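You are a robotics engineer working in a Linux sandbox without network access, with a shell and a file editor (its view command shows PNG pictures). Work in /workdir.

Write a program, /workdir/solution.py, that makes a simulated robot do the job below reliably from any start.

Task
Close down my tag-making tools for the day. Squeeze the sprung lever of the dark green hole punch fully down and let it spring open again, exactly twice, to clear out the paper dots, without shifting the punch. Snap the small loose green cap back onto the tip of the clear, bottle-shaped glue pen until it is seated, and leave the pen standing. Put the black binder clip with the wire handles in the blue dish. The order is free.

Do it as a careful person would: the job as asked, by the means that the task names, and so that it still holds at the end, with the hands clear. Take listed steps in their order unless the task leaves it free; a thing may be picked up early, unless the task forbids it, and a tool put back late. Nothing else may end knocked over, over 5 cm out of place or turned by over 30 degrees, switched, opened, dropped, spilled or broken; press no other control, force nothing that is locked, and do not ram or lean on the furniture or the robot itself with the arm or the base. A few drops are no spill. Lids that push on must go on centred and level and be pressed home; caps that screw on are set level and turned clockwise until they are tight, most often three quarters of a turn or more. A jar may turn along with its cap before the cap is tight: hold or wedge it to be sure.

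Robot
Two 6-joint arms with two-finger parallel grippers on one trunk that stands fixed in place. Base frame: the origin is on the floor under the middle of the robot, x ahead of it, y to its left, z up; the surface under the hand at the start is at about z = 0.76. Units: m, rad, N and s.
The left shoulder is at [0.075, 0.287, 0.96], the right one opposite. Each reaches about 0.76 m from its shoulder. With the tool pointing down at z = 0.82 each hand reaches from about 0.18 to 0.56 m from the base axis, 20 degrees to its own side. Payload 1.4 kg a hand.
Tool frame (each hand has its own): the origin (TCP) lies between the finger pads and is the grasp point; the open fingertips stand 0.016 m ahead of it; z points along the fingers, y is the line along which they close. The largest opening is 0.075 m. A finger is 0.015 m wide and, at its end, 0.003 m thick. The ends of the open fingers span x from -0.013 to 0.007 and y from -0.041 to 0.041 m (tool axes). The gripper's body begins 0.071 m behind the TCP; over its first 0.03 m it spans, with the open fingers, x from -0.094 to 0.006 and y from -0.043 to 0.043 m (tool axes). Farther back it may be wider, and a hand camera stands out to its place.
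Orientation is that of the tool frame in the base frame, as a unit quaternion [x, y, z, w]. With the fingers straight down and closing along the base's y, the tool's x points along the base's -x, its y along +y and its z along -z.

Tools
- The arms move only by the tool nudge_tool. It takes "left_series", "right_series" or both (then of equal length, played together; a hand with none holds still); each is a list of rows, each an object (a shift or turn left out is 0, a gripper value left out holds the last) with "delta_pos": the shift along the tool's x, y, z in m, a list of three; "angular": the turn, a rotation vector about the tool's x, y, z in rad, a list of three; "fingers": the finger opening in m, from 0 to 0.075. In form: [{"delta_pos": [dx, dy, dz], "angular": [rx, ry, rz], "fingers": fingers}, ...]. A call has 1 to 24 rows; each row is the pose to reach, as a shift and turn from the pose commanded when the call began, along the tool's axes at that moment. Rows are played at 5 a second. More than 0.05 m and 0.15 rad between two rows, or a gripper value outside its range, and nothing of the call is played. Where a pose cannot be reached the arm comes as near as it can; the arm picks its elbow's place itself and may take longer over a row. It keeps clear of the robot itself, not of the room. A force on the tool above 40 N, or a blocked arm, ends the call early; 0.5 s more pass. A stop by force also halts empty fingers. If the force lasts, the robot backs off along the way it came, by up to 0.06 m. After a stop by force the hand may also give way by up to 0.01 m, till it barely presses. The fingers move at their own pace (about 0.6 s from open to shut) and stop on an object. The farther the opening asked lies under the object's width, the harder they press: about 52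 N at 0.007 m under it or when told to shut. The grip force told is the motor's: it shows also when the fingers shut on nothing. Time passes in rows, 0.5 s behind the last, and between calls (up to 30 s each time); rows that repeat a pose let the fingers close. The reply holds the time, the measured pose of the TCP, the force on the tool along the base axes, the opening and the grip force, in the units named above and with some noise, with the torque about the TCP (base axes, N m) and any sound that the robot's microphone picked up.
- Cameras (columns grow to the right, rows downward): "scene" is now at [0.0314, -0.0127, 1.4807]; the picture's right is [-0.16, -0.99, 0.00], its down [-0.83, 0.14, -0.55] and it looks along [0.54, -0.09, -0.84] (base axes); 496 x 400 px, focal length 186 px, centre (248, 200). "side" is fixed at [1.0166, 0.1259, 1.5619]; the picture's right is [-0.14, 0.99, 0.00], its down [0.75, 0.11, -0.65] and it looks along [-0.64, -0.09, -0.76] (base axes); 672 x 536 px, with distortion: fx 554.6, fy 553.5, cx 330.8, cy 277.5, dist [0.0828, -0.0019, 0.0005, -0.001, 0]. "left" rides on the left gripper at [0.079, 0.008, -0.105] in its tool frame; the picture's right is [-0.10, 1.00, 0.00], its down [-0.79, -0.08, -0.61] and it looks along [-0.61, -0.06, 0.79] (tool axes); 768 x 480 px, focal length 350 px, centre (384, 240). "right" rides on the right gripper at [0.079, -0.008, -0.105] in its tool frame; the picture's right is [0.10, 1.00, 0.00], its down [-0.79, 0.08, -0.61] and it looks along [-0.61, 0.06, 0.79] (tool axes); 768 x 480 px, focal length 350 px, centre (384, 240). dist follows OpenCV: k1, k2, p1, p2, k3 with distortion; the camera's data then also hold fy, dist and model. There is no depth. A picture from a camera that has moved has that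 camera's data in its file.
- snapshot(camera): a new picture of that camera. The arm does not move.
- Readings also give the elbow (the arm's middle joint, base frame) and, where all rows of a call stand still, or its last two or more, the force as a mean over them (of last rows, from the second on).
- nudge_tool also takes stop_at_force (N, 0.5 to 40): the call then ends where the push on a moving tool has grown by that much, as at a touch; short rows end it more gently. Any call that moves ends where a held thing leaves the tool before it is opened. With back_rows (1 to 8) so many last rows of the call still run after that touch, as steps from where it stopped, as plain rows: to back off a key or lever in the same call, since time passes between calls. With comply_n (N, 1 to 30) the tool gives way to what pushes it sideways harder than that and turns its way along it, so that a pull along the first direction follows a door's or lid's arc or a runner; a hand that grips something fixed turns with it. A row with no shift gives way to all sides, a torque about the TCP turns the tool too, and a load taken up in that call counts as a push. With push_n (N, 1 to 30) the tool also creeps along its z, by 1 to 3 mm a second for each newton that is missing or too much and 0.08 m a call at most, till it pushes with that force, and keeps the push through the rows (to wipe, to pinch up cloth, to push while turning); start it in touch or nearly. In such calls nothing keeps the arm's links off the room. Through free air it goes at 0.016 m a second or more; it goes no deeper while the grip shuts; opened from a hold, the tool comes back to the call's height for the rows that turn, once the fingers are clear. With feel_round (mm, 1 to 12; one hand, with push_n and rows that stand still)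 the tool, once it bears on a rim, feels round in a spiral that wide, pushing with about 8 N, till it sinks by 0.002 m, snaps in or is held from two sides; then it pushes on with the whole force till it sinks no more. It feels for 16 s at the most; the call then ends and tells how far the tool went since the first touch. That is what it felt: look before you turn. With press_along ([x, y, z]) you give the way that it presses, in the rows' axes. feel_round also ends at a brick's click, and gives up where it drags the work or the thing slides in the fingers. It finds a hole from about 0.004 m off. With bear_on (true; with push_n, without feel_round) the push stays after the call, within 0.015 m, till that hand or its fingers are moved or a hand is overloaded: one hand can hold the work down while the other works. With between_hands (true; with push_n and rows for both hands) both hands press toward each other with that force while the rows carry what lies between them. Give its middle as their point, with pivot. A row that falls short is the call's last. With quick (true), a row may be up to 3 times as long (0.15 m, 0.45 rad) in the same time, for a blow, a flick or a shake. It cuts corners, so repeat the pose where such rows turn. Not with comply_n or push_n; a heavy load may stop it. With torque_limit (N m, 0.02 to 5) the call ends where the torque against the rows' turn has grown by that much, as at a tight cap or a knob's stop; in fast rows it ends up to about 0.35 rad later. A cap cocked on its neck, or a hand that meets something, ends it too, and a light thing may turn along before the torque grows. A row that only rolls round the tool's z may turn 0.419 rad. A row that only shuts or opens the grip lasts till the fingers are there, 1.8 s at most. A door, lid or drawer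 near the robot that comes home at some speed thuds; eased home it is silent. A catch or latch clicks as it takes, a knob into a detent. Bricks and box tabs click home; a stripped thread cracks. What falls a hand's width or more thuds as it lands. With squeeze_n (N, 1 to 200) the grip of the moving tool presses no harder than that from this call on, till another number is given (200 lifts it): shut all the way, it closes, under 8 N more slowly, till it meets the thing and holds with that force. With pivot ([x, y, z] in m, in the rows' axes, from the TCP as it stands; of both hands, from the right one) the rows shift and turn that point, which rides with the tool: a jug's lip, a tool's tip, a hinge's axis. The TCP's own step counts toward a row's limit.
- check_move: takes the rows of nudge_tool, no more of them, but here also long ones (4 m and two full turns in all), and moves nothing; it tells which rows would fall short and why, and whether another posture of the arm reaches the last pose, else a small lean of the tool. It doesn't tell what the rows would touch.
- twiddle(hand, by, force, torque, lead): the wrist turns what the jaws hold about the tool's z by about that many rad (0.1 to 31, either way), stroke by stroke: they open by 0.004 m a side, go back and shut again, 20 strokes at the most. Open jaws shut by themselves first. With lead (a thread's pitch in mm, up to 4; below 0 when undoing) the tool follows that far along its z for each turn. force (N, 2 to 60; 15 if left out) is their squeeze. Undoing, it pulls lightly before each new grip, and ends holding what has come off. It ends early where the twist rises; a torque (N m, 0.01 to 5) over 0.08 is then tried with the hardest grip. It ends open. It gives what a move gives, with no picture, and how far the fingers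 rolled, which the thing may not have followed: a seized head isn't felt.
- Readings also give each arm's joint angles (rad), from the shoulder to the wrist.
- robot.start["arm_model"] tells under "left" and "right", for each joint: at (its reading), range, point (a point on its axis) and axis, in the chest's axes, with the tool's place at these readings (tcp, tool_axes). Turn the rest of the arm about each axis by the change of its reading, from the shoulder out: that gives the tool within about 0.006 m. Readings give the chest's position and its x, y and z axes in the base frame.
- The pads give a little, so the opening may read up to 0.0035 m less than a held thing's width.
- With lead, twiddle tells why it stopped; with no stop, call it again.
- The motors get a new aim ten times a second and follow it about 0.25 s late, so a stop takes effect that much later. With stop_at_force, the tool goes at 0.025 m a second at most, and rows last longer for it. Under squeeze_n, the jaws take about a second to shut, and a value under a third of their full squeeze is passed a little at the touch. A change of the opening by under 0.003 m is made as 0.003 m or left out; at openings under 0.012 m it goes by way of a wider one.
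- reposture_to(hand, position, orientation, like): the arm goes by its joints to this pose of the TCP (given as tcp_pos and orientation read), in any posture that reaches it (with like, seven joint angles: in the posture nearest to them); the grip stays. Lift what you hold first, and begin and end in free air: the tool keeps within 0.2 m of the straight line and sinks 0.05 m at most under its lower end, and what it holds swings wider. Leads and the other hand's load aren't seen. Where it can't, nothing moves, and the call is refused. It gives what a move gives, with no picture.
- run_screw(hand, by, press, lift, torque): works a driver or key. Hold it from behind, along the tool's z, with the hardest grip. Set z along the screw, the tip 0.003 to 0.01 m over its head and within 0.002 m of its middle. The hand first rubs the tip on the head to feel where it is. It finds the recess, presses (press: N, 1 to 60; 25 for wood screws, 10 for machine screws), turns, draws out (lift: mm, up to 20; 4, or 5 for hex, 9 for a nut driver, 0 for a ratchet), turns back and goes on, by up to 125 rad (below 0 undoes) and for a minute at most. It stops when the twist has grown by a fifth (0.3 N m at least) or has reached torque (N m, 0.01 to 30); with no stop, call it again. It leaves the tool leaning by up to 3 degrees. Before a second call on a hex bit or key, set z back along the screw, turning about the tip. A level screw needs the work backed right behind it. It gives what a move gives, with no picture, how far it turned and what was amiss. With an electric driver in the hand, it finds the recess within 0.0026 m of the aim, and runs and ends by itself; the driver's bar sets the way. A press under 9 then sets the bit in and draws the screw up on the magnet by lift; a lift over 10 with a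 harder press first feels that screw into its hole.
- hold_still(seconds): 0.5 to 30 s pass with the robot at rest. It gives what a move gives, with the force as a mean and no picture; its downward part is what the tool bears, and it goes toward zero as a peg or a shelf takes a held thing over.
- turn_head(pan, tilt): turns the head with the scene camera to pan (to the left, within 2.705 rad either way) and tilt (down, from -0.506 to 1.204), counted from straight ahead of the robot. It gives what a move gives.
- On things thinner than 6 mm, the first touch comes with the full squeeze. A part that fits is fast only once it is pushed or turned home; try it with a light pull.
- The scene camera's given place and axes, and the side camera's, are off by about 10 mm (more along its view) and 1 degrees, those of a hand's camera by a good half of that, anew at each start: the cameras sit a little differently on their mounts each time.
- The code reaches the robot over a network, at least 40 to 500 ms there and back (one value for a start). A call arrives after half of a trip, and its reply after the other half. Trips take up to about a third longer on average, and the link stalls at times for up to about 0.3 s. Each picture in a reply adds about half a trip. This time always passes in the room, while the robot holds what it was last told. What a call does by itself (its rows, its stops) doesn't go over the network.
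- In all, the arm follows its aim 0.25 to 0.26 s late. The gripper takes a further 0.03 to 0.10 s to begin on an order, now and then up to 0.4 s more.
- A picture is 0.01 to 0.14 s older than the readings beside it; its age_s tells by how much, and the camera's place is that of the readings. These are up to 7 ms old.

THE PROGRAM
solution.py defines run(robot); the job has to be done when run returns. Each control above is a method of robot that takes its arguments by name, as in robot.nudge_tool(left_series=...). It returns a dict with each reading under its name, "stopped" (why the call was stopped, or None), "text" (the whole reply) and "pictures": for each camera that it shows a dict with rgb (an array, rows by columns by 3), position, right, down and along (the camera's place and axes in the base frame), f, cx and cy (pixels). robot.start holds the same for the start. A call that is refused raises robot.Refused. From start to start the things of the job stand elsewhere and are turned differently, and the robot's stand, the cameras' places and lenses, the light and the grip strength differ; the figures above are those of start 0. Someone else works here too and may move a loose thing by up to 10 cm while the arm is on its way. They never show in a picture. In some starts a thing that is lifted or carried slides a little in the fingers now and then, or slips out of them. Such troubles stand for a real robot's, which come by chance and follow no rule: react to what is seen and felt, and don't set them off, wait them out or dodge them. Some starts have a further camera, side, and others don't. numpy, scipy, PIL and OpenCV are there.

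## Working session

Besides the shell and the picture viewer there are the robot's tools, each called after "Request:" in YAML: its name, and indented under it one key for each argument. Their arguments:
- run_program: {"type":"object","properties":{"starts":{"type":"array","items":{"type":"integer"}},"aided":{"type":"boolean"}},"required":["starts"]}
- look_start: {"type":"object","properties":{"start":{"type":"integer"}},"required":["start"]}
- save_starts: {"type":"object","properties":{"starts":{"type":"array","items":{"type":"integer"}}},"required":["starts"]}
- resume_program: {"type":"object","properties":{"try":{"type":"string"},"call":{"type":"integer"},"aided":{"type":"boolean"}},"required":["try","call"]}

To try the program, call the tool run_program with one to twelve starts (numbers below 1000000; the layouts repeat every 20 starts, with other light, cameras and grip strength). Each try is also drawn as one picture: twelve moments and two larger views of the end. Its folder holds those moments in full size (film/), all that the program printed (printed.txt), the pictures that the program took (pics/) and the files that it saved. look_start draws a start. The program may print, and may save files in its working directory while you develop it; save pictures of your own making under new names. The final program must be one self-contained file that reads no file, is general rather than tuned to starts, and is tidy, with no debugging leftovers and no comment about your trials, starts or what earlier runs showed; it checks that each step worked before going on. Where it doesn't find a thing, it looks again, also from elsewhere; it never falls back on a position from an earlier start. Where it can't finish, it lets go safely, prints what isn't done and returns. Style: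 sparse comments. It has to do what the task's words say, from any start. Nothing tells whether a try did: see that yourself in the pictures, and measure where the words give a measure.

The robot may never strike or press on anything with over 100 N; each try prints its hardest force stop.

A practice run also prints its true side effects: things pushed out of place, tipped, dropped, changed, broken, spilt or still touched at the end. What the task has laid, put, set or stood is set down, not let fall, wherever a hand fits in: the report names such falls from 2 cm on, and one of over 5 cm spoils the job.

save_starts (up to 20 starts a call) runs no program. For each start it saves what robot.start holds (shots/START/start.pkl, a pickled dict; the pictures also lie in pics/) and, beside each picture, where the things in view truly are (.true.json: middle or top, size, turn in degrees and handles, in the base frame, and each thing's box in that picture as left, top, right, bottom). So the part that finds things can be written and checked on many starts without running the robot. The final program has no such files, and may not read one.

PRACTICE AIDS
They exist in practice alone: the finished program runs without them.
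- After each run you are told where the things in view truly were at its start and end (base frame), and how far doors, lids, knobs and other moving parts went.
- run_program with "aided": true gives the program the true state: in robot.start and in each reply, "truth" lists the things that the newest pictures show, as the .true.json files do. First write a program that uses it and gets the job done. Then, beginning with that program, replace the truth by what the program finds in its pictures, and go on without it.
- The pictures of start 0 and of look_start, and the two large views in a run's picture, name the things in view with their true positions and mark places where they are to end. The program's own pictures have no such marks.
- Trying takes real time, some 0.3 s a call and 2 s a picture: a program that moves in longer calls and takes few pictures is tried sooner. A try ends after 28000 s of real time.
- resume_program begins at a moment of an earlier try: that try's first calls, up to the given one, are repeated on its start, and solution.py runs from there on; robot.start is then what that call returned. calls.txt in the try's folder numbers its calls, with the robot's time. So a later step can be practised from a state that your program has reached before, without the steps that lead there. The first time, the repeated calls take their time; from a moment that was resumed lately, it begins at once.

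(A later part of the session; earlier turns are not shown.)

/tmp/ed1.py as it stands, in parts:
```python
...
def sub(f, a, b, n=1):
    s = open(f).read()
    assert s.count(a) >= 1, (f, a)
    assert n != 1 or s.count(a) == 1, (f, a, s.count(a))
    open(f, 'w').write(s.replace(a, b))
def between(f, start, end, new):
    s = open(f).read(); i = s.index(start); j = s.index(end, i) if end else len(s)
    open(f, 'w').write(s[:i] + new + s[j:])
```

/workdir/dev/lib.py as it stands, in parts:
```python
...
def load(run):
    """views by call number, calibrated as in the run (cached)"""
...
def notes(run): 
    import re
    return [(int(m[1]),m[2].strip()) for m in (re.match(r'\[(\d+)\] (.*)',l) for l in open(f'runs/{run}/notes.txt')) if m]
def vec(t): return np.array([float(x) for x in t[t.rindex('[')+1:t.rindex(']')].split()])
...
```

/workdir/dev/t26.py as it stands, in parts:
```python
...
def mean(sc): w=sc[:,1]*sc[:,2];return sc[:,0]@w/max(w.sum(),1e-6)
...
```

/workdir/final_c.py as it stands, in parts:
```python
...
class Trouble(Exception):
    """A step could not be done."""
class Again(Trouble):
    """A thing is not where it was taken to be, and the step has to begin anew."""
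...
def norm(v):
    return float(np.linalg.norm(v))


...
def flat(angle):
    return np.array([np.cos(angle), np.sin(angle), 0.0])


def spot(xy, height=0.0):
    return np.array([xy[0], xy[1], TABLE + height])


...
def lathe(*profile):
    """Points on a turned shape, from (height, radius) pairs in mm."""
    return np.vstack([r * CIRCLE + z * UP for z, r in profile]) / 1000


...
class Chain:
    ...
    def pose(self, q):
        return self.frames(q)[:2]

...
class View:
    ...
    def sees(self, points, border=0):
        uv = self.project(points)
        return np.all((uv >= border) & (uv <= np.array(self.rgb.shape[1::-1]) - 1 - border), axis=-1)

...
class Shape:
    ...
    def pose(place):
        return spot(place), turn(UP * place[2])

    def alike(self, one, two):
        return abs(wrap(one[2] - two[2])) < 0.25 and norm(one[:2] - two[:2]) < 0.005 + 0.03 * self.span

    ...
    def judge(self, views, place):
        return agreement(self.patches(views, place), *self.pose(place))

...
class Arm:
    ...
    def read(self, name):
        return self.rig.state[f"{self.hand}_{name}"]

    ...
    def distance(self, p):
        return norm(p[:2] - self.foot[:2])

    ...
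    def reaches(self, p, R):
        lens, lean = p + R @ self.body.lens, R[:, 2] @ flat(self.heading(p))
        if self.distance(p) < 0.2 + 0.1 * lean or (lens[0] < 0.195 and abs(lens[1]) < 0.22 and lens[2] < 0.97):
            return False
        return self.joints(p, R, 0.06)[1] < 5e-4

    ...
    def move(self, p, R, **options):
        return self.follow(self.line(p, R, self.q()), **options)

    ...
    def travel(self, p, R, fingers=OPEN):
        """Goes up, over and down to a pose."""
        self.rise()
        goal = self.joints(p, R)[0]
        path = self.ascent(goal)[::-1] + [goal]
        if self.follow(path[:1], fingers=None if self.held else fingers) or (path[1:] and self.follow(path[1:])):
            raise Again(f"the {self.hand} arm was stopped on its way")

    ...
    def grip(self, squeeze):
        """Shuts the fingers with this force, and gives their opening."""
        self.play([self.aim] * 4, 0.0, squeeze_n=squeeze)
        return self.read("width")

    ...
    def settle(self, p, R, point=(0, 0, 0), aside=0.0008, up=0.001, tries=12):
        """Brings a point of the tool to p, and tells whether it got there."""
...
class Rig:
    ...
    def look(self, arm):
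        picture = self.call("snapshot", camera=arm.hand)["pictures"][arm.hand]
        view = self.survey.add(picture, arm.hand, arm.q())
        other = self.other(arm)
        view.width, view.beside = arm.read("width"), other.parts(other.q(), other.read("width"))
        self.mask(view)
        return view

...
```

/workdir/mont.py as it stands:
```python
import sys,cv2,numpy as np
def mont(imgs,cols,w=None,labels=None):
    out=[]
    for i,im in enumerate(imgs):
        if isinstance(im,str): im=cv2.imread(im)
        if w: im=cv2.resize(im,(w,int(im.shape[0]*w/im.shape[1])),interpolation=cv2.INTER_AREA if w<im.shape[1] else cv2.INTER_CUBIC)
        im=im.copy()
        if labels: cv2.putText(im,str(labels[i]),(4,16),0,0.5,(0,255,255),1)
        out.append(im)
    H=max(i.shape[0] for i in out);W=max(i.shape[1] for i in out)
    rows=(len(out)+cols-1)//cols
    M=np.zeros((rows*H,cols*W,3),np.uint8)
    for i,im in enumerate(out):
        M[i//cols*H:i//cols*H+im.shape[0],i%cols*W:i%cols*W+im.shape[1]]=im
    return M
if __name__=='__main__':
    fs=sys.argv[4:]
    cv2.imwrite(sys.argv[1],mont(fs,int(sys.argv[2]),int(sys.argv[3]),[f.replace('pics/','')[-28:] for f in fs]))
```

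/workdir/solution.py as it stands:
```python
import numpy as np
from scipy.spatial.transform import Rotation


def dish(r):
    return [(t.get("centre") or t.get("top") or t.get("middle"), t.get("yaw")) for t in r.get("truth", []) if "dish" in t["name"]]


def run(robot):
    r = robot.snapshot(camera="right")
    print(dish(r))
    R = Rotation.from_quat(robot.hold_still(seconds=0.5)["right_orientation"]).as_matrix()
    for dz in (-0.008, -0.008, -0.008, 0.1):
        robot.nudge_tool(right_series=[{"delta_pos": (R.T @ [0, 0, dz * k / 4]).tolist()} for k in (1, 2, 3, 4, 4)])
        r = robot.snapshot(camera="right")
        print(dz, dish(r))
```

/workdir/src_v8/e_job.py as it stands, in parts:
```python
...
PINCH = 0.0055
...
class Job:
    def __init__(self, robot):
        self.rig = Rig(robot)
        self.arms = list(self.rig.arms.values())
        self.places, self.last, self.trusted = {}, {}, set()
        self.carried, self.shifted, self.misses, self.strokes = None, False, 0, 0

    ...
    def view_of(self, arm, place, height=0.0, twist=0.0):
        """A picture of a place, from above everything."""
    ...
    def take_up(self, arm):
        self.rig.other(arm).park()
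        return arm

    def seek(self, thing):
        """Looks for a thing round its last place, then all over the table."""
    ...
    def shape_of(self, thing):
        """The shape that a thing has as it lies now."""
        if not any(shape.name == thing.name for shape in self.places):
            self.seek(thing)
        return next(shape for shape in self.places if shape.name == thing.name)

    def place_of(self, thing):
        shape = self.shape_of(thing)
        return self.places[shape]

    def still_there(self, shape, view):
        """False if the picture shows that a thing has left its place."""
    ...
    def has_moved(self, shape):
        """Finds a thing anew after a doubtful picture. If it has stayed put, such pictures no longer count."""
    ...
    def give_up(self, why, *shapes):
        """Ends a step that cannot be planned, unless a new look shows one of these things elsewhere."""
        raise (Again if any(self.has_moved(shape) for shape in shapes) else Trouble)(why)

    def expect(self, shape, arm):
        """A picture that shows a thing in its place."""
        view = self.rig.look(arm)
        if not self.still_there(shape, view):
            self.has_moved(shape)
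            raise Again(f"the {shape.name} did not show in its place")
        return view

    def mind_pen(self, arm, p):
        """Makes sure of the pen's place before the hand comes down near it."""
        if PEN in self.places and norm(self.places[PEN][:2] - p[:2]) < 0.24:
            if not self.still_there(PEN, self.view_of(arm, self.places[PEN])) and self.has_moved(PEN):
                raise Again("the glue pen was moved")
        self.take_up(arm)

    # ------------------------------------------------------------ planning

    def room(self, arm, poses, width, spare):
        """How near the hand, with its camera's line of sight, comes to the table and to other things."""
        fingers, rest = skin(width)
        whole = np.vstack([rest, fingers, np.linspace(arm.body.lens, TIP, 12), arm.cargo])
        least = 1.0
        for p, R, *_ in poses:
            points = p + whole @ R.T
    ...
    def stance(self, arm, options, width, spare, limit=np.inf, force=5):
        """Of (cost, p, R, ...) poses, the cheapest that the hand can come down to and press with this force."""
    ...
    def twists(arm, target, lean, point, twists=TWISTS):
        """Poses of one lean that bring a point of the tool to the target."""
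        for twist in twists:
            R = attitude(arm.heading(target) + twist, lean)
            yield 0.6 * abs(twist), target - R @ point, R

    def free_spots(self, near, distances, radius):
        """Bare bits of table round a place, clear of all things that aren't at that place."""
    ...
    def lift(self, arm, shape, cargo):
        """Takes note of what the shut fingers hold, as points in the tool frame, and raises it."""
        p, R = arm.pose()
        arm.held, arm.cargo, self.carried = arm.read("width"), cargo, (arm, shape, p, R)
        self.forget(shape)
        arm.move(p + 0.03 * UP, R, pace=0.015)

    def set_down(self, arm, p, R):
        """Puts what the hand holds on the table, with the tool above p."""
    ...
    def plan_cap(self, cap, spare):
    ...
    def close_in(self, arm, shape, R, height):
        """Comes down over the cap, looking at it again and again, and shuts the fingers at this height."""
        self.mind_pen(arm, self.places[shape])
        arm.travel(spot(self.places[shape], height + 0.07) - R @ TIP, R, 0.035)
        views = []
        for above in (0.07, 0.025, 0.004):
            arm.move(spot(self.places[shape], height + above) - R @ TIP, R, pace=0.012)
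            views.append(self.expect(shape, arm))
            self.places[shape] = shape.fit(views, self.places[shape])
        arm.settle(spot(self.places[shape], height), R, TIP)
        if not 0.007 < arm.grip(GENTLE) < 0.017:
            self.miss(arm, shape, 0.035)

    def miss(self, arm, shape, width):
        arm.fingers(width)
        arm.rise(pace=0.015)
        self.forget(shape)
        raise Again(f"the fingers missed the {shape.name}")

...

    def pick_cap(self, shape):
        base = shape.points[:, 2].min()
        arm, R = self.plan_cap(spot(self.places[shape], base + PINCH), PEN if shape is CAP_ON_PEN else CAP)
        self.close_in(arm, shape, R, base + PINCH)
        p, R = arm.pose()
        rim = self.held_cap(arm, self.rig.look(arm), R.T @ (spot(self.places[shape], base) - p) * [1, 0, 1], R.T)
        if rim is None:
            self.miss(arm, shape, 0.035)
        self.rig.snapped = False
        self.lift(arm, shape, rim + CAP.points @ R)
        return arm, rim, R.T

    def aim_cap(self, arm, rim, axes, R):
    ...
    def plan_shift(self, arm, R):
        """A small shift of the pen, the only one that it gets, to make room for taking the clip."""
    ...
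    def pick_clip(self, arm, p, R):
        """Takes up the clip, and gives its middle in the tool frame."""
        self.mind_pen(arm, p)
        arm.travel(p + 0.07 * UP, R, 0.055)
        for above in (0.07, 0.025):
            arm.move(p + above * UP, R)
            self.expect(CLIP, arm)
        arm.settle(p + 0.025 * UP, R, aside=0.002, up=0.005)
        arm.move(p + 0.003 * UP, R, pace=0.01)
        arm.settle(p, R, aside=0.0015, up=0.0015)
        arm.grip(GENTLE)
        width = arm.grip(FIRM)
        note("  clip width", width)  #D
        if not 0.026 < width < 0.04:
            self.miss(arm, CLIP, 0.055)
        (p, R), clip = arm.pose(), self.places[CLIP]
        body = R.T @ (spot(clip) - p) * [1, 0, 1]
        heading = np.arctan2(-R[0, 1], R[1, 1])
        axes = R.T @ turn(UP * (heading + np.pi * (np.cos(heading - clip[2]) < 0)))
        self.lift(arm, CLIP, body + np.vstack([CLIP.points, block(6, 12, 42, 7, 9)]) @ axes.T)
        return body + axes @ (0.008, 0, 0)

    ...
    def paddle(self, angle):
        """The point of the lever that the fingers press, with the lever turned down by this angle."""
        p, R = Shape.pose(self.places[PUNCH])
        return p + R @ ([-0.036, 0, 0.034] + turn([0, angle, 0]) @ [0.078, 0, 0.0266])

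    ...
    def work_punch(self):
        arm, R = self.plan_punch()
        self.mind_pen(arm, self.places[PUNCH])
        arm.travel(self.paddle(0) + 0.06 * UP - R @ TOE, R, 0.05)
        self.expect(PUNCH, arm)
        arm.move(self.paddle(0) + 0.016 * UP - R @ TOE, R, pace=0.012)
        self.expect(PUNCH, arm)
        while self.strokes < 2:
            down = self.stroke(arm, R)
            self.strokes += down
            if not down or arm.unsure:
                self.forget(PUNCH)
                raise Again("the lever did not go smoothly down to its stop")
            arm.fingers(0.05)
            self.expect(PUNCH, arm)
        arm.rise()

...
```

Request:
resume_program:
  try: "051_start7441"
  call: 45
  aided: true

```text
start 7441: the program ran to its end; ended at 80 s after 10 calls; force stops 0; side effects: none; picture: runs/055_start7441/film.png
truly, at the start (base frame, m): punch lever middle [0.333, -0.12, 0.81], turned to -0.0 degrees (shut 0.0, open 22.0); glue pen middle [0.479, -0.064, 0.817], turned 123.0 degrees; binder clip middle [0.483, 0.199, 0.768], turned 127.0 degrees; blue sorting dish middle [0.547, 0.121, 0.776], turned -53.0 degrees; one-hole punch middle [0.322, -0.11, 0.78], turned -135.0 degrees; cap of the glue pen middle [0.481, 0.057, 0.769], turned -135.0 degrees; staple magazine middle [0.444, -0.302, 0.774], turned to -0.0 degrees (shut 0.0, open 4.0); stapler arm middle [0.461, -0.288, 0.774], turned to -0.0 degrees (shut 0.0, open 7.0); rose-gold stapler middle [0.437, -0.311, 0.774], turned -32.0 degrees; brown kraft card middle [0.475, -0.318, 0.76], turned -101.0 degrees; strip of white gauze middle [0.223, -0.407, 0.761], its own corners [[0.257, -0.341, 0.761], [0.16, -0.45, 0.76], [0.187, -0.473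, 0.76], [0.283, -0.363, 0.762]], 96% lying open; cream hang card with a checked header middle [0.582, -0.164, 0.762], turned -130.0 degrees; aged tan card middle [0.547, -0.285, 0.761], turned -180.0 degrees; strip of tape backing middle [0.555, -0.31, 0.762], its own corners [[0.557, -0.296, 0.763], [0.546, -0.321, 0.762], [0.552, -0.326, 0.762], [0.564, -0.298, 0.763]], 100% lying open; plain white card middle [0.608, -0.173, 0.76], turned -142.0 degrees; pale yellow card middle [0.456, -0.424, 0.76], turned -141.0 degrees
truly, at the end (base frame, m): punch lever middle [0.333, -0.12, 0.81], turned to -0.0 degrees (shut 0.0, open 22.0); glue pen middle [0.479, -0.064, 0.817], turned 123.0 degrees; binder clip middle [0.483, 0.199, 0.768], turned 127.0 degrees; blue sorting dish middle [0.458, 0.12, 0.776], turned -55.0 degrees; cap of the glue pen middle [0.481, 0.057, 0.769], turned -135.0 degrees; blue side tab of the game carton middle [0.661, -0.069, 0.772], turned to -0.0 degrees (shut -5.0, open 150.0); one-hole punch middle [0.322, -0.11, 0.78], turned -135.0 degrees; barcode flap of the game carton middle [0.701, 0.01, 0.772], turned to -0.0 degrees (shut -5.0, open 150.0); cream hang card with a checked header middle [0.582, -0.164, 0.762], turned -130.0 degrees; plain white card middle [0.608, -0.173, 0.76], turned -142.0 degrees; windmill postage stamp middle [0.658, -0.195, 0.762], turned -131.0 degrees; long white offcut middle [0.785, 0.044, 0.76], turned -134.0 degrees; plum-headed sticker card sealed in its sleeve middle [0.673, -0.21, 0.761], turned -177.0 degrees; stapler arm middle [0.461, -0.288, 0.774], turned to -0.0 degrees (shut 0.0, open 7.0); flattened game carton middle [0.787, -0.096, 0.77], turned -135.0 degrees; aged tan card middle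 [0.547, -0.285, 0.761], turned -180.0 degrees
truly, parts that move: punch lever turns from 0 (shut) to 22 (open) degrees: -0 at the start, -0 to -0 on the way, -0 at the end; staple magazine turns from 0 (shut) to 4 (open) degrees: -0 at the start, -0 to -0 on the way, -0 at the end; stapler arm turns from 0 (shut) to 7 (open) degrees: -0 at the start, -0 to -0 on the way, -0 at the end; blue side tab of the game carton turns from -5 (shut) to 150 (open) degrees: -0 at the start, -0 to -0 on the way, -0 at the end; barcode flap of the game carton turns from -5 (shut) to 150 (open) degrees: -0 at the start, -0 to -0 on the way, -0 at the end
[([0.547, 0.121, 0.776], -53.0)]
-0.008 [([0.547, 0.121, 0.776], -53.0)]
-0.008 [([0.547, 0.121, 0.776], -53.0)]
-0.008 [([0.458, 0.12, 0.776], -55.0)]
0.1 [([0.458, 0.12, 0.776], -55.0)]
```

```bash
cd /workdir && cp final_c.py solution.py; sed -n 899,945p solution.py; sed -n 165,240p solution.py; cat dev/lib.py; cat dev/t60.py | head -50; ls runs/*/log.pkl | wc -l; nproc
```

```text
class Rig:
    """The robot, its two arms and all that its cameras have seen."""

    def __init__(self, robot):
        self.robot, self.state = robot, robot.start
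        self.survey = Survey(robot.start)
        self.arms = {hand: Arm(self, hand) for hand in HANDS}
        self.snapped = False

    def call(self, name, **arguments):
        try:
            reply = getattr(self.robot, name)(**arguments)
        except self.robot.Refused as refusal:
            raise Trouble(f"a move was refused ({refusal})") from None
        if "left_tcp_pos" in reply:
            self.state = reply
        self.snapped |= any(line.startswith("heard") and "snap" in line for line in reply["text"].splitlines())
        return reply

    def other(self, arm):
        return self.arms[HANDS[arm.hand == "left"]]

    def look(self, arm):
        picture = self.call("snapshot", camera=arm.hand)["pictures"][arm.hand]
        view = self.survey.add(picture, arm.hand, arm.q())
        other = self.other(arm)
        view.width, view.beside = arm.read("width"), other.parts(other.q(), other.read("width"))
        self.mask(view)
        return view

    def mask(self, view):
        p, R = self.survey.bodies[view.hand].holder(view)
        view.hide([p + part @ R.T for part in gripper(view.width)[:3]] + view.beside)


# ---------------------------------------------------------------- the job

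# Where a hand looks from: heading towards the other arm, radius, height, lean, twist.
SWEEP = [(0.75, 0.27, 0.23, 0.0, 0.0), (1.0, 0.33, 0.2, 0.15, -0.45), (0.95, 0.46, 0.19, 0.45, 0.1),
         (0.6, 0.47, 0.19, 0.5, 0.5), (0.5, 0.36, 0.21, 0.15, 0.55), (0.3, 0.38, 0.22, 0.3, -0.1),
         (0.25, 0.5, 0.19, 0.5, -0.3), (-0.1, 0.47, 0.2, 0.4, 0.3)]
TWISTS = (0, -0.3, 0.3, -0.6, 0.6, -0.9, 0.9, -1.25, 1.25)
PINCH = 0.0055
SHORT = 0.0013  # a sinking hand holds the cap this much short of its aim
TRAVEL = np.radians(22)


def colours(rgb, hint=None):
    """Redness, blueness and brightness on a log scale, counted from the table's, and the table's own."""
    f = np.log(rgb.astype(np.float32) + 6)
    c = np.dstack([f[..., 0] - f[..., 1], f[..., 2] - f[..., 1], f[..., 1]])
    s = cv2.resize(c, None, fx=0.125, fy=0.125, interpolation=cv2.INTER_AREA).reshape(-1, 3)
    s = s[s[:, 2] > np.percentile(s[:, 2], 45)]
    if hint is None:
        counts, edges, _ = np.histogram2d(s[:, 0], s[:, 1], 100, [[-0.5, 0.5]] * 2)
        counts = ndimage.gaussian_filter(counts, 1.5)
        peaks = np.argwhere((counts == ndimage.maximum_filter(counts, 7)) & (counts > 0.2 * counts.max()))
        hint = edges[peaks[np.argmax(peaks[:, 1] - peaks[:, 0])]] + 0.005
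    table = np.r_[hint[:2], np.median(s[:, 2])]
    for _ in range(2):
        alike = s[np.abs(s[:, :2] - table[:2]).max(axis=1) < 0.035]
        if len(alike) > 60:
            table = np.median(alike, axis=0)
    return c - table.astype(np.float32), table


class View:
    """One picture and the place that it was taken from."""

    def __init__(self, picture, hand=None, hint=None):
        self.hand = hand
        self.rgb = np.ascontiguousarray(picture["rgb"])
        self.c = np.array(picture["position"], float)
        self.R = Rotation.from_matrix(np.c_[picture["right"], picture["down"], picture["along"]]).as_matrix()
        self.K = np.array([[picture["f"], 0, picture["cx"] - 0.5],
                           [0, picture.get("fy", picture["f"]), picture["cy"] - 0.5], [0, 0, 1]])
        colour, self.white = colours(self.rgb, hint)
        red, blue, light = cv2.split(cv2.GaussianBlur(colour, (0, 0), 1.5))
        self.bare = (np.abs(red) < 0.05) & (np.abs(blue) < 0.065) & (light > -0.5)
        pale = ramp(-red - 0.4 * blue, 0.03, 0.07) * ramp(red, -0.2, -0.15) * ramp(blue, -0.24, -0.18)
        pale *= ramp(light, -0.9, -0.6) * ramp(-blue, 0, 0.03) * ramp(-red, -0.02, 0.01)
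        grey = ramp(blue, -0.16, -0.09)
        red, blue, light = cv2.split(cv2.GaussianBlur(colour, (0, 0), 0.7))
        paints = {"green": ramp(-red, 0.1, 0.22) * ramp(-blue, -0.02, 0.02),
                  "blue": ramp(-red, 0.08, 0.16) * ramp(blue, -0.03, 0.02),
                  "black": ramp(-light, 0.55, 0.9) * ramp(-np.abs(red), -0.16, -0.1) * grey, "pale": pale}
        self.paints = {name: (255 * paint).astype(np.uint8) for name, paint in paints.items()}
        self.dull = (light < -0.3) & (red > -0.12)
        self.links, self.pinned = 0, False

    def project(self, points):
        x = (np.asarray(points) - self.c) @ self.R @ self.K.T
        return x[..., :2] / np.maximum(x[..., 2:], 1e-3)

    def sees(self, points, border=0):
        uv = self.project(points)
        return np.all((uv >= border) & (uv <= np.array(self.rgb.shape[1::-1]) - 1 - border), axis=-1)

    def bareness(self, points):
        """The share of these points that show as bare table."""
        u, v = self.project(points[self.sees(points)]).astype(int).T
        return np.sum(self.bare[v, u] & (self.clear[v, u] > 0)) / len(points)

    def rays(self, uv):
        uv = np.asarray(uv, float)
        return np.concatenate([uv, np.ones_like(uv[..., :1])], axis=-1) @ np.linalg.inv(self.K).T @ self.R.T

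    def lift(self, uv, height=0.0):
        """Where pixels lie on a level plane."""
        d = self.rays(uv)
        return self.c + d * (TABLE + height - self.c[2]) / np.minimum(d[..., 2:], -1e-3)

    def hide(self, parts):
        """Marks what the robot's own parts cover."""
        mask = np.zeros(self.dull.shape, np.uint8)
        for part in parts:
            ahead = part[(part - self.c) @ self.R[:, 2] > 0.02]
            if len(ahead) > 3:
                cv2.fillConvexPoly(mask, cv2.convexHull(np.round(self.project(ahead)).astype(np.int32)), 1)
        inner = cv2.erode(mask, np.ones((41, 41), np.uint8))
        outer = cv2.dilate(mask, np.ones((19, 19), np.uint8))
        self.clear = 255 * (1 - cv2.dilate(inner | (outer & self.dull), np.ones((3, 3), np.uint8)))

import sys,glob,pickle,time,os
sys.path.insert(0,'/workdir');os.chdir('/workdir')
exec(compile(''.join(open(f).read() for f in sorted(glob.glob('src/*.py'))),'all.py','exec'))
_LOG=[]
note=print
from mont import mont
np.set_printoptions(precision=3,suppress=True,linewidth=200)
def pics(run):
    L=pickle.load(open(f'runs/{run}/log.pkl','rb'));last=None;out=[]
    for i,l in enumerate(L):
        n,kw,r=l[:3]
        if 'left_tcp_pos' in r: last=r
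        if n=='snapshot' and kw['camera'] in HANDS:
            h=kw['camera'];out.append((r['pictures'][h],h,np.array(last[h+'_joint angles'])[[0,1,3,4,5,6]],last,i))
    return L,out
def ortho(v,o,ax,ay,x0,x1,y0,y1,res=0.0001,grid=0.005):
    """picture resampled on the plane o+x*ax+y*ay, y upward"""
    xs=np.arange(x0,x1,res);ys=np.arange(y1,y0,-res)
    P=np.array(o)+xs[None,:,None]*ax+ys[:,None,None]*ay
    uv=v.project(P).astype(np.float32)
    im=cv2.remap(v.rgb[...,::-1].copy(),uv[...,0],uv[...,1],cv2.INTER_CUBIC)
    im=(255*(im/255.)**0.7).astype(np.uint8);ov=im.copy()
    for x in np.arange(np.ceil(x0/grid),x1/grid): cv2.line(ov,(int((x*grid-x0)/res),0),(int((x*grid-x0)/res),len(ys)),(0,0,255) if x==0 else (255,255,0),1)
    for y in np.arange(np.ceil(y0/grid),y1/grid): cv2.line(ov,(0,int((y1-y*grid)/res)),(len(xs),int((y1-y*grid)/res)),(0,0,255) if y==0 else (255,255,0),1)
    return cv2.addWeighted(im,0.6,ov,0.4,0)
def tri(vs,uvs):
    A=np.zeros((3,3));b=np.zeros(3)
    for v,uv in zip(vs,uvs):
        d=v.rays(uv);d/=norm(d);M=np.eye(3)-np.outer(d,d);A+=M;b+=M@v.c
    return np.linalg.solve(A,b)
class Fake:
    Refused=KeyError
    def __init__(s,st): s.start=st
    def check_move(s,**k): return {'text':'every row is in reach'}
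def load(run):
    """views by call number, calibrated as in the run (cached)"""
    L,P=pics(run);f=f'runs/{run}/views.pkl'
    if not os.path.exists(f):
        rig=Rig(Fake(L[0][2]));out={}
        for n,(pic,h,q,last,i) in enumerate(P):
            rig.state=last;rig.call=lambda *a,**k:{'pictures':{h:pic}}
            v=rig.look(rig.arms[h]);v.call=i
            if n in(7,15): rig.survey.measure_tips(h,0.075)
            if n==15: rig.survey.polish()
        pickle.dump(({v.call:(v.hand,v.c,v.R,v.white,v.width,v.beside,v.links,v.q) for v in rig.survey.views},rig.survey.bodies),open(f,'wb'))
    D,bodies=pickle.load(open(f,'rb'))
    class Lazy(dict):
        def __missing__(s,i):
            h,c,R,white,width,beside,links,q=D[i]
            v=View(L[i][2]['pictures'][h],h,white);v.c,v.R,v.width,v.beside,v.links,v.q,v.call=c,R,width,beside,links,q,i
            p,R=bodies[h].holder(v);v.hide([p+part@R.T for part in gripper(width)[:3]]+beside);s[i]=v;return v
    V=Lazy();V.calls=sorted(D);V.bodies=bodies;V.L=L
    return V
def notes(run): 
    import re
    return [(int(m[1]),m[2].strip()) for m in (re.match(r'\[(\d+)\] (.*)',l) for l in open(f'runs/{run}/notes.txt')) if m]
def vec(t): return np.array([float(x) for x in t[t.rindex('[')+1:t.rindex(']')].split()])
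def overlay(v,shape,place,size=200):
    p=Patch(v,shape,*shape.pose(place));b,a=p.draw(*shape.pose(place))
    M=np.c_[np.eye(2),-p.corner]*p.zoom*size/128
    im=cv2.warpAffine(v.rgb[...,::-1].copy(),M,(size,size),flags=cv2.INTER_CUBIC)
    pm=cv2.resize(np.dstack([(1-p.clear).reshape(128,128)*200,p.paint.reshape(128,128)*255,0*b]).astype(np.uint8),(size,size))
    cs,_=cv2.findContours((cv2.resize(b,(size,size))>127).astype(np.uint8),cv2.RETR_LIST,cv2.CHAIN_APPROX_NONE)
    for x in(im,pm): cv2.drawContours(x,cs,-1,(0,0,255),1)
    return np.hstack([im[::-1,::-1],pm[::-1,::-1]]),p.score(*shape.pose(place))
import glob, pickle, numpy as np, sys
np.set_printoptions(precision=1, suppress=True, linewidth=200)
out=[]
for d in sorted(glob.glob('runs/0*_start*')):
    if int(d[5:8])<int(sys.argv[1]): continue
    try: L=pickle.load(open(d+'/log.pkl','rb'))
    except Exception as e: continue
    last=L[0][2]
    for i,(n,kw,r) in enumerate(L):
        if n=='nudge_tool':
            hand='left' if 'left_series' in kw else 'right'
            rows=kw[hand+'_series']
            still=all(np.abs(x['delta_pos']).max()<1e-6 and np.abs(x['angular']).max()<1e-6 for x in rows)
            if still and 'fingers' in rows[0]:
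                dp=(np.array(r[hand+'_tcp_pos'])-last[hand+'_tcp_pos'])*1000
                dq=(np.array(r[hand+'_joint angles'])-last[hand+'_joint angles'])*1000
                out.append((d[5:],i,hand,kw.get('squeeze_n'),last[hand+'_width'],r[hand+'_width'],dp,dq,r[hand+'_tcp_pos'][2],last[hand+'_joint angles'][3]))
        if 'left_tcp_pos' in r: last=r
pickle.dump(out,open('v/t60.pkl','wb'))
g=[o for o in out if o[3]==12 and o[4]>0.03 and o[4]<0.04]
print(len(out),len(g))
for o in g: print(o[0],o[1],o[2],o[4],o[5],o[6],o[7],o[8],o[9])
122
2
```

```bash
cd /workdir && ls runs/*/views.pkl | wc -l; cat > dev/t70.py <<'E'
exec(open('/workdir/dev/lib.py').read())
note=lambda *a:None
rng=np.random.default_rng(0); rows=[]
for run in sys.argv[2:]:
    try: V=load(run)
    except Exception as e: print(run,'ERR',e); continue
    places={}
    for i,t in notes(run):
        if t.startswith('find') and 'None' not in t:
            for s in (PEN,DISH,PUNCH,CLIP):
                if t.startswith('find '+s.name): places[s]=vec(t)
        if t.startswith('plan shift'): places.pop(PEN,None)
        if t.startswith('check') and i in V.calls and any(t.startswith('check '+n) for n in ('cap','binder','hole')):
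            v=V[i]
            for s in (PEN,DISH,PUNCH):
                if s in places and not t.startswith('check '+s.name):
                    p=places[s]; sc,seen=s.judge([v],p)
                    if seen<0.05: continue
                    P,R=s.pose(p); inside=v.sees(P+s.points@R.T).mean()
                    fit=s.fit([v],p); sf=s.judge([v],fit)[0]
                    off=[]
                    for d in (0.03,0.05,0.09):
                        q=p+d*flat(rng.uniform(0,6.3)); a,b=s.judge([v],q); off+=[a,b]
                    rows.append((run,i,s.name,t.split()[1],sc,seen,inside,sf,norm((fit-p)[:2]),norm(spot(p)-v.c),v.c[2]-TABLE,*off))
pickle.dump(rows,open(sys.argv[1],'wb'))
E
R=$(ls -d runs/025* runs/027* runs/028* runs/034* runs/049* runs/052* runs/044* | xargs -n1 basename); A=$(echo "$R" | awk 'NR%2'); B=$(echo "$R" | awk 'NR%2==0'); (OMP_NUM_THREADS=1 timeout 560 python3 dev/t70.py v/n1.pkl $A & OMP_NUM_THREADS=1 timeout 560 python3 dev/t70.py v/n2.pkl $B; wait); ls -la v/n?.pkl
```

```text
33
-rw-r--r-- 1 agent agent 37373 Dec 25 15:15 v/n1.pkl
-rw-r--r-- 1 agent agent 35992 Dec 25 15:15 v/n2.pkl
```

```bash
cd /workdir && python3 - <<'E'
import pickle, numpy as np
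np.set_printoptions(precision=2,suppress=True,linewidth=200)
R=pickle.load(open('v/n1.pkl','rb'))+pickle.load(open('v/n2.pkl','rb'))
for name in ('glue pen','blue dish','hole punch'):
    r=[x for x in R if x[2]==name]; A=np.array([x[4:] for x in r])
    print(name,len(r))
    for lo,hi in((0.05,0.3),(0.3,0.6),(0.6,1.01)):
      for near in (1,0):
        m=(A[:,1]>=lo)&(A[:,1]<hi)&((A[:,5]<0.25)==near)
        if m.sum(): print('  seen',lo,'near' if near else 'far ',m.sum(),'score',np.percentile(A[m,0],[0,3,10,50]),'fit',np.percentile(A[m,3],[0,3,10,50]),'shift mm',np.percentile(A[m,4],[50,90,100])*1000)
    for k,d in enumerate((3,5,9)):
        m=(A[:,8+2*k]>0.3)&(A[:,5]<0.25); print('  off',d,m.sum(),np.percentile(A[m,7+2*k],[10,50,75,90,100]))
    for x in sorted([x for x in r if x[5]>0.3 and x[9]<0.25],key=lambda x:x[4])[:5]: print('   ',x[:4],np.array(x[4:11]))
E
```

```text
glue pen 143
  seen 0.05 near 4 score [0.39 0.39 0.41 0.49] fit [0.44 0.44 0.46 0.53] shift mm [3.94 6.01 6.63]
  seen 0.05 far  3 score [0.59 0.6  0.64 0.86] fit [0.8  0.81 0.82 0.89] shift mm [ 6.59 11.71 12.98]
  seen 0.3 near 9 score [0.51 0.52 0.54 0.67] fit [0.55 0.56 0.56 0.69] shift mm [3.33 6.72 9.3 ]
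  seen 0.3 far  4 score [0.71 0.71 0.72 0.83] fit [0.72 0.72 0.72 0.83] shift mm [1.66 5.35 6.79]
  seen 0.6 near 68 score [0.49 0.56 0.68 0.81] fit [0.5  0.57 0.7  0.83] shift mm [ 3.4  17.95 26.88]
  seen 0.6 far  55 score [0.59 0.59 0.66 0.78] fit [0.6  0.6  0.68 0.8 ] shift mm [ 2.21 11.27 30.66]
  off 3 66 [0.02 0.27 0.43 0.56 0.86]
  off 5 44 [0.   0.2  0.53 0.58 0.81]
  off 9 54 [0.   0.05 0.28 0.49 0.67]
    ('025_start103', 50, 'glue pen', 'cap') [0.49 0.92 1.   0.5  0.01 0.2  0.05]
    ('025_start103', 48, 'glue pen', 'cap') [0.51 1.   1.   0.52 0.   0.21 0.07]
    ('027_start104', 47, 'glue pen', 'cap') [0.51 0.31 0.41 0.55 0.   0.22 0.09]
    ('028_start131', 50, 'glue pen', 'cap') [0.54 0.54 1.   0.56 0.01 0.19 0.06]
    ('025_start103', 46, 'glue pen', 'cap') [0.56 1.   1.   0.57 0.   0.22 0.11]
blue dish 121
  seen 0.05 near 1 score [0.89 0.89 0.89 0.89] fit [0.91 0.91 0.91 0.91] shift mm [1.49 1.49 1.49]
  seen 0.05 far  28 score [0.51 0.51 0.66 0.86] fit [0.56 0.56 0.68 0.9 ] shift mm [ 5.71 15.47 25.36]
  seen 0.3 near 2 score [0.79 0.8  0.8  0.8 ] fit [0.8  0.8  0.8  0.82] shift mm [2.55 3.05 3.17]
  seen 0.3 far  37 score [0.63 0.65 0.72 0.82] fit [0.64 0.66 0.73 0.88] shift mm [ 6.77 21.24 29.53]
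  seen 0.6 near 13 score [0.81 0.82 0.85 0.9 ] fit [0.83 0.84 0.86 0.91] shift mm [2.04 5.06 5.71]
  seen 0.6 far  40 score [0.73 0.74 0.82 0.89] fit [0.74 0.76 0.83 0.92] shift mm [ 5.31  9.37 14.56]
  off 3 14 [0.56 0.65 0.69 0.7  0.72]
  off 5 13 [0.37 0.45 0.55 0.62 0.66]
  off 9 9 [0.09 0.13 0.16 0.24 0.28]
    ('028_start135', 47, 'blue dish', 'cap') [0.79 0.34 0.53 0.8  0.   0.2  0.09]
    ('028_start135', 45, 'blue dish', 'cap') [0.81 0.48 0.6  0.84 0.   0.21 0.11]
    ('034_start15', 47, 'blue dish', 'cap') [0.81 0.74 0.72 0.83 0.   0.21 0.1 ]
    ('034_start15', 45, 'blue dish', 'cap') [0.84 0.87 0.8  0.86 0.   0.22 0.12]
    ('034_start15', 43, 'blue dish', 'cap') [0.87 1.   0.95 0.88 0.   0.25 0.16]
hole punch 50
  seen 0.05 far  6 score [0.6  0.6  0.61 0.63] fit [0.   0.1  0.32 0.67] shift mm [14.12 16.65 17.41]
  seen 0.3 far  12 score [0.63 0.64 0.66 0.74] fit [0.69 0.69 0.71 0.79] shift mm [ 6.45 14.73 22.91]
  seen 0.6 far  32 score [0.28 0.29 0.39 0.75] fit [0.3  0.31 0.4  0.78] shift mm [ 5.98 15.38 19.78]Traceback (most recent call last):
  File "<stdin>", line 12, in <module>
    return _quantile_unchecked(
        a, q, axis, out, overwrite_input, method, keepdims, weights)
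    return _ureduce(a,
                    func=_quantile_ureduce_func,
    ...<5 lines>...
                    overwrite_input=overwrite_input,
                    method=method)
    r = func(a, **kwargs)
    result = _quantile(arr,
                       quantiles=q,
    ...<2 lines>...
                       out=out,
                       weights=wgt)
    slices_having_nans = np.isnan(arr[-1, ...])
                                  ~~~^^^^^^^^^
IndexError: index -1 is out of bounds for axis 0 with size 0
```

```bash
cd /workdir && python3 - <<'E'
exec(open('/tmp/ed1.py').read())
f='src/e_job.py'
sub(f,'''        self.places, self.last, self.trusted = {}, {}, set()
''','''        self.places, self.last, self.trusted, self.watched = {}, {}, set(), [PEN, DISH]
''')
between(f,'    def expect(self, shape, arm):','    # ------------------------------------------------------------ planning','''    def neighbours(self, shape, among=(PEN, DISH)):
        """The bulky things that could be moved into the way of a hand that goes for this one."""
        return [other for other in among if other is not shape and other in self.places
                and norm((self.places[other] - self.places[shape])[:2]) < 0.24]

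    def come_over(self, arm, shape, p, R, width):
        """Makes sure of what stands round a thing, and then goes to a pose above it."""
        for other in self.neighbours(shape):
            if not self.still_there(other, self.view_of(arm, self.places[other])) and self.has_moved(other):
                raise Again(f"the {other.name} was moved")
        self.take_up(arm).travel(p, R, width)

    def expect(self, shape, arm):
        """A picture that shows a thing in its place, and none of its neighbours gone."""
        view = self.rig.look(arm)
        if not self.still_there(shape, view):
            self.has_moved(shape)
            raise Again(f"the {shape.name} did not show in its place")
        for other in self.neighbours(shape, self.watched):
            before = self.places[other]
            score, seen = other.judge([view], before)
            note("    beside", other.name, round(score, 2), round(seen, 2))  #D
            if seen > 0.3 and score < other.enough + 0.03:
                self.seek(other)
                if other.alike(self.places[other], before):
                    self.watched.remove(other)
                raise Again(f"the {other.name} did not show in its place")
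        return view

''')
sub(f,'''        self.mind_pen(arm, self.places[shape])
        arm.travel(spot(self.places[shape], height + 0.07) - R @ TIP, R, 0.035)
        views = []
        for above in (0.07, 0.025, 0.004):''','''        self.come_over(arm, shape, spot(self.places[shape], height + 0.07) - R @ TIP, R, 0.035)
        views = []
        for above in (0.07, 0.036, 0.004):''')
sub(f,'''        self.mind_pen(arm, p)
        arm.travel(p + 0.07 * UP, R, 0.055)
        for above in (0.07, 0.025):''','''        self.come_over(arm, CLIP, p + 0.07 * UP, R, 0.055)
        for above in (0.07, 0.036):''')
sub(f,'''        self.mind_pen(arm, self.places[PUNCH])
        arm.travel(self.paddle(0) + 0.06 * UP - R @ TOE, R, 0.05)
''','''        self.come_over(arm, PUNCH, self.paddle(0) + 0.06 * UP - R @ TOE, R, 0.05)
''')
E
grep -n "mind_pen" src/*.py; grep -n "def plan_cap" -A 16 src/e_job.py; grep -n "def cap_pen" -A 58 src/e_job.py; grep -n "def plan_shift" -A 26 src/e_job.py
```

```text
262:    def plan_cap(self, cap, spare):
263-        pen = spot(self.places[PEN], COLLAR + PINCH)
264-        best = (np.inf, None, None)
265-        for lean in (0.42, 0.32, 0.52, 0.2, 0.62, 0.72, 0.8):
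266-            for arm in self.arms:
267-                cost = 2.5 * abs(lean - 0.4) + 2 * max(arm.distance(cap), arm.distance(pen))
268-                pick = self.stance(arm, self.twists(arm, cap, lean, TIP), 0.035, spare, best[0] - cost)
269-                if pick:
270-                    cost += pick[0]
271-                    put = self.stance(arm, self.twists(arm, pen, lean, TIP), 0.035, PEN, best[0] - cost, 20)
272-                    best = (cost + put[0], arm, pick[2]) if put else best
273-        if best[1] is None:
274-            self.give_up("no hand can bring the cap to the pen", self.shape_of(CAP), PEN)
275-        note("plan cap", best[0], best[1].hand, best[2][:, 2])  #D
276-        return best[1:]
277-
278-    def close_in(self, arm, shape, R, height):
410:    def cap_pen(self):
411-        self.place_of(PEN)
412-        shape = self.shape_of(CAP)
413-        if shape is LYING_CAP:
414-            return self.stand_cap()
415-        arm, rim, axes = self.pick_cap(shape)
416-        for _ in range(2):
417-            self.seat_cap(arm, rim, axes)
418-            if self.rig.snapped:
419-                self.places[CAP_ON_PEN] = self.last[CAP.name] = self.places[PEN]
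420-                self.carried = None
421-                barred = CLIP in self.places and DISH in self.places and not self.plan_clip(force=0)
422-                return self.leave_pen(arm, self.plan_shift(arm, arm.pose()[1]) if barred else None)
423-        raise Again("the cap did not snap on")
424-
425-    def leave_pen(self, arm, shift):
426-        """Lets go of the cap on the pen, after setting the pen aside by the shift, if there is one."""
427-        p, R = arm.pose()
428-        if shift is not None:
429-            note("plan shift", arm.hand, shift)  #D
430-            self.shifted = True
431-            arm.move(p + 0.01 * UP, R, pace=0.005)
432-            arm.move(p + shift + 0.008 * UP, R, pace=0.008)
433-            arm.settle(p + shift + 0.003 * UP, R, aside=0.002, up=0.002, tries=4)
434-            arm.settle(p + shift, R, aside=0.002, tries=4)
435-            self.places[PEN] = self.places[CAP_ON_PEN] = self.places[CAP_ON_PEN] + (arm.pose()[0] - p) * [1, 1, 0]
436-        arm.release(0.04)
437-        p, R = arm.pose()
438-        arm.move(p + 0.04 * UP, R, pace=0.012)
439-        arm.rise()
440-
441-    def stand_cap(self):
442-        """Stands the lying cap on its rim, or else lays it so that this can be done next."""
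443-        cap = self.places[LYING_CAP]
444-        wide, ahead = TWISTS + (-1.6, 1.6, -1.95, 1.95), TWISTS[:3]
445-        ways = [(np.pi, 0.8, -0.42, wide), (np.pi, 0.7, -0.5, wide), (0, -0.45, 0.8, wide)]
446-        for lean in (0.4, 0.15, 0.65):
447-            ways += [(np.pi, lean, lean, ahead), (0, lean, lean, wide[-2:])]
448-        for (end, before, after, twists), arm in product(ways, sorted(self.arms, key=lambda arm: arm.distance(cap))):
449-            R = attitude(cap[2] + end, before)
450-            if not self.stance(arm, [(0, spot(cap, 0.0045) - R @ TIP, R)], 0.035, LYING_CAP):
451-                continue
452-            options = [(cost + 5 * norm(free - spot(cap)), p, R2)
453-                       for free in self.free_spots(cap, (0, 0.05, 0.1, 0.15), 0.025)
454-                       for cost, p, R2 in self.twists(arm, free + 0.006 * UP, after, TIP, twists)
455-                       if before != after or 0.38 < arm.distance(free) < 0.5]
456-            put = self.stance(arm, options, 0.035, LYING_CAP)
457-            if put:
458-                note("plan stand", arm.hand, end, before, after, put[0], put[1])  #D
459-                self.close_in(arm, LYING_CAP, R, 0.0045)
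460-                (p, R), (origin, axes) = arm.pose(), Shape.pose(self.places[LYING_CAP])
461-                self.lift(arm, LYING_CAP, (origin + LYING_CAP.points @ axes.T - p) @ R)
462-                return self.set_down(arm, *put[1:])
463-        raise Trouble("the cap lies where no hand can stand it up")
464-
465-    def pen_capped(self):
466-        """Whether the cap has snapped and shows on the pen, which may have shifted under it."""
467-        if not (self.rig.snapped and CAP_ON_PEN in self.places):
468-            return False
500:    def plan_shift(self, arm, R):
501-        """A small shift of the pen, the only one that it gets, to make room for taking the clip."""
502-        pen, clip, best = self.places[PEN], spot(self.places[CLIP]), (np.inf, None)
503-        spots = [] if self.shifted else self.free_spots(pen, [0.036], 0.018)
504-        for free in sorted(spots, key=lambda free: -norm(free - clip))[:4]:
505-            self.places[PEN] = free * [1, 1, 0]
506-            pick = arm.reaches(free + COLLAR * UP - R @ TIP, R) and self.plan_clip(best[0], force=0)
507-            best = (pick[0], free - spot(pen)) if pick else best
508-        self.places[PEN] = pen
509-        return best[1]
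510-
511-    def shift_pen(self):
512-        """Takes the capped pen out of the way of the hand that goes for the clip."""
513-        if CAP_ON_PEN in self.places:
514-            height = COLLAR + PINCH + 0.002  # fingertips that close on the collar tip the pen over
515-            arm, R = self.plan_cap(spot(self.places[PEN], height), PEN)
516-            shift = self.plan_shift(arm, R)
517-            if shift is not None:
518-                self.close_in(arm, CAP_ON_PEN, R, height)
519-                return self.leave_pen(arm, shift)
520-        return self.give_up("no hand can get at the clip", CLIP)
521-
522-    def plan_drop(self, arm, middle, lean):
523-        """A pose that holds the clip, whose middle is given in the tool frame, on the dish's floor."""
524-        dish, options = spot(self.places[DISH]), []
525-        leans = [new for new in lean + np.arange(-1, 9) * 0.15 if -0.2 < new < 0.8] + [0.82, 0.85, 0.88]
526-        for short in np.arange(5) * 0.004:
```

```bash
cd /workdir && python3 - <<'E'
exec(open('/tmp/ed1.py').read())
f='src/e_job.py'
sub(f,'''        if best[1] is None:
            self.give_up("no hand can bring the cap to the pen", self.shape_of(CAP), PEN)
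        note("plan cap", best[0], best[1].hand, best[2][:, 2])  #D
        return best[1:]
''','''        note("plan cap", best[0], best[1] and best[1].hand, best[1] and best[2][:, 2])  #D
        return best[1:]
''')
sub(f,'''    def pick_cap(self, shape):
        base = shape.points[:, 2].min()
        arm, R = self.plan_cap(spot(self.places[shape], base + PINCH), PEN if shape is CAP_ON_PEN else CAP)
        self.close_in''','''    def pick_cap(self, arm, shape, R):
        base = shape.points[:, 2].min()
        self.close_in''')
sub(f,'''        return arm, rim, R.T
''','''        return rim, R.T
''')
sub(f,'''        arm, rim, axes = self.pick_cap(shape)
''','''        arm, R = self.plan_cap(spot(self.places[shape], shape.points[:, 2].min() + PINCH),
                               PEN if shape is CAP_ON_PEN else CAP)
        if arm is None:
            return self.move_pen(shape, "no hand can bring the cap to the pen")
        rim, axes = self.pick_cap(arm, shape, R)
''')
sub(f,'''        raise Trouble("the cap lies where no hand can stand it up")
''','''        return self.move_pen(LYING_CAP, "the cap lies where no hand can stand it up")

    def plan_move(self, cap):
        """How to take the bare pen by its collar, and a shift that brings it well away from the cap."""
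        pen = spot(self.places[PEN])
        spots = [free for free in self.free_spots(pen, (0.045, 0.1), 0.028) if norm(pen - cap) < 0.11 < norm(free - cap)]
        ways = [(abs(arm.distance(free) - 0.42) + norm(free - pen), arm, free - pen)
                for free in spots for arm in self.arms]
        for _, arm, shift in sorted(ways, key=lambda way: way[0]):
            options = [(cost + abs(lean - 0.4), p, R, arm, shift) for lean in (0.42, 0.2, 0.62)
                       for cost, p, R in self.twists(arm, pen + NECK * UP, lean, TIP) if arm.reaches(p + shift, R)]
            pick = self.stance(arm, options, 0.05, PEN)
            if pick:
                return pick[1:]
        return None

    def move_pen(self, shape, why):
        """Takes the bare pen out of the way of the hand that goes for the cap."""
        plan = self.plan_move(spot(self.places[shape]))
        if plan is None:
            return self.give_up(why, shape, PEN)
        p, R, arm, shift = plan
        note("plan move", arm.hand, R[:, 2], shift)  #D
        self.come_over(arm, PEN, p + 0.05 * UP, R, 0.05)
        for above in (0.03, 0.004):
            arm.move(p + above * UP, R, pace=0.012)
            self.expect(PEN, arm)
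        arm.settle(p, R, aside=0.0015)
        if not 0.017 < arm.grip(GENTLE) < 0.028:
            self.miss(arm, PEN, 0.05)
        note("  pen width", arm.read("width"))  #D
        here, held = arm.pose()
        self.lift(arm, PEN, (spot(self.places[PEN]) + lathe((0, 11), (55, 18)) - here) @ held)
        return self.set_down(arm, p + shift, R)
''')
sub(f,'''            shift = self.plan_shift(arm, R)
            if shift is not None:''','''            shift = self.plan_shift(arm, R) if arm else None
            if shift is not None:''')
sub(f,'''PINCH = 0.0055
''','''PINCH, NECK = 0.0055, 0.089
''')
E
cat > dev/penmove.py <<'E'


def _pm(self):
    rng = np.random.default_rng(int(self.places[PEN][0] * 1e5) % 9999) if PEN in self.places else np.random.default_rng(1)
    self.place_of(PEN)
    real = self.places[CAP]
    fake = self.places[PEN] + 0.03 * flat(rng.uniform(0, 6.28))
    plan_move = Job.plan_move
    self.plan_move = lambda cap: plan_move(self, spot(fake))
    self.n = getattr(self, 'n', 0) + 1
    self.move_pen(CAP, 'x')
    self.place_of(PEN)
Job.cap_pen = _pm
Job.pen_capped = lambda s: getattr(s, 'n', 0) >= 4
Job.clip_stowed = lambda s: True
Job.punched = lambda s: True
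E
./build.sh dev/rec.py dev/penmove.py
```

```text
(no output)
```

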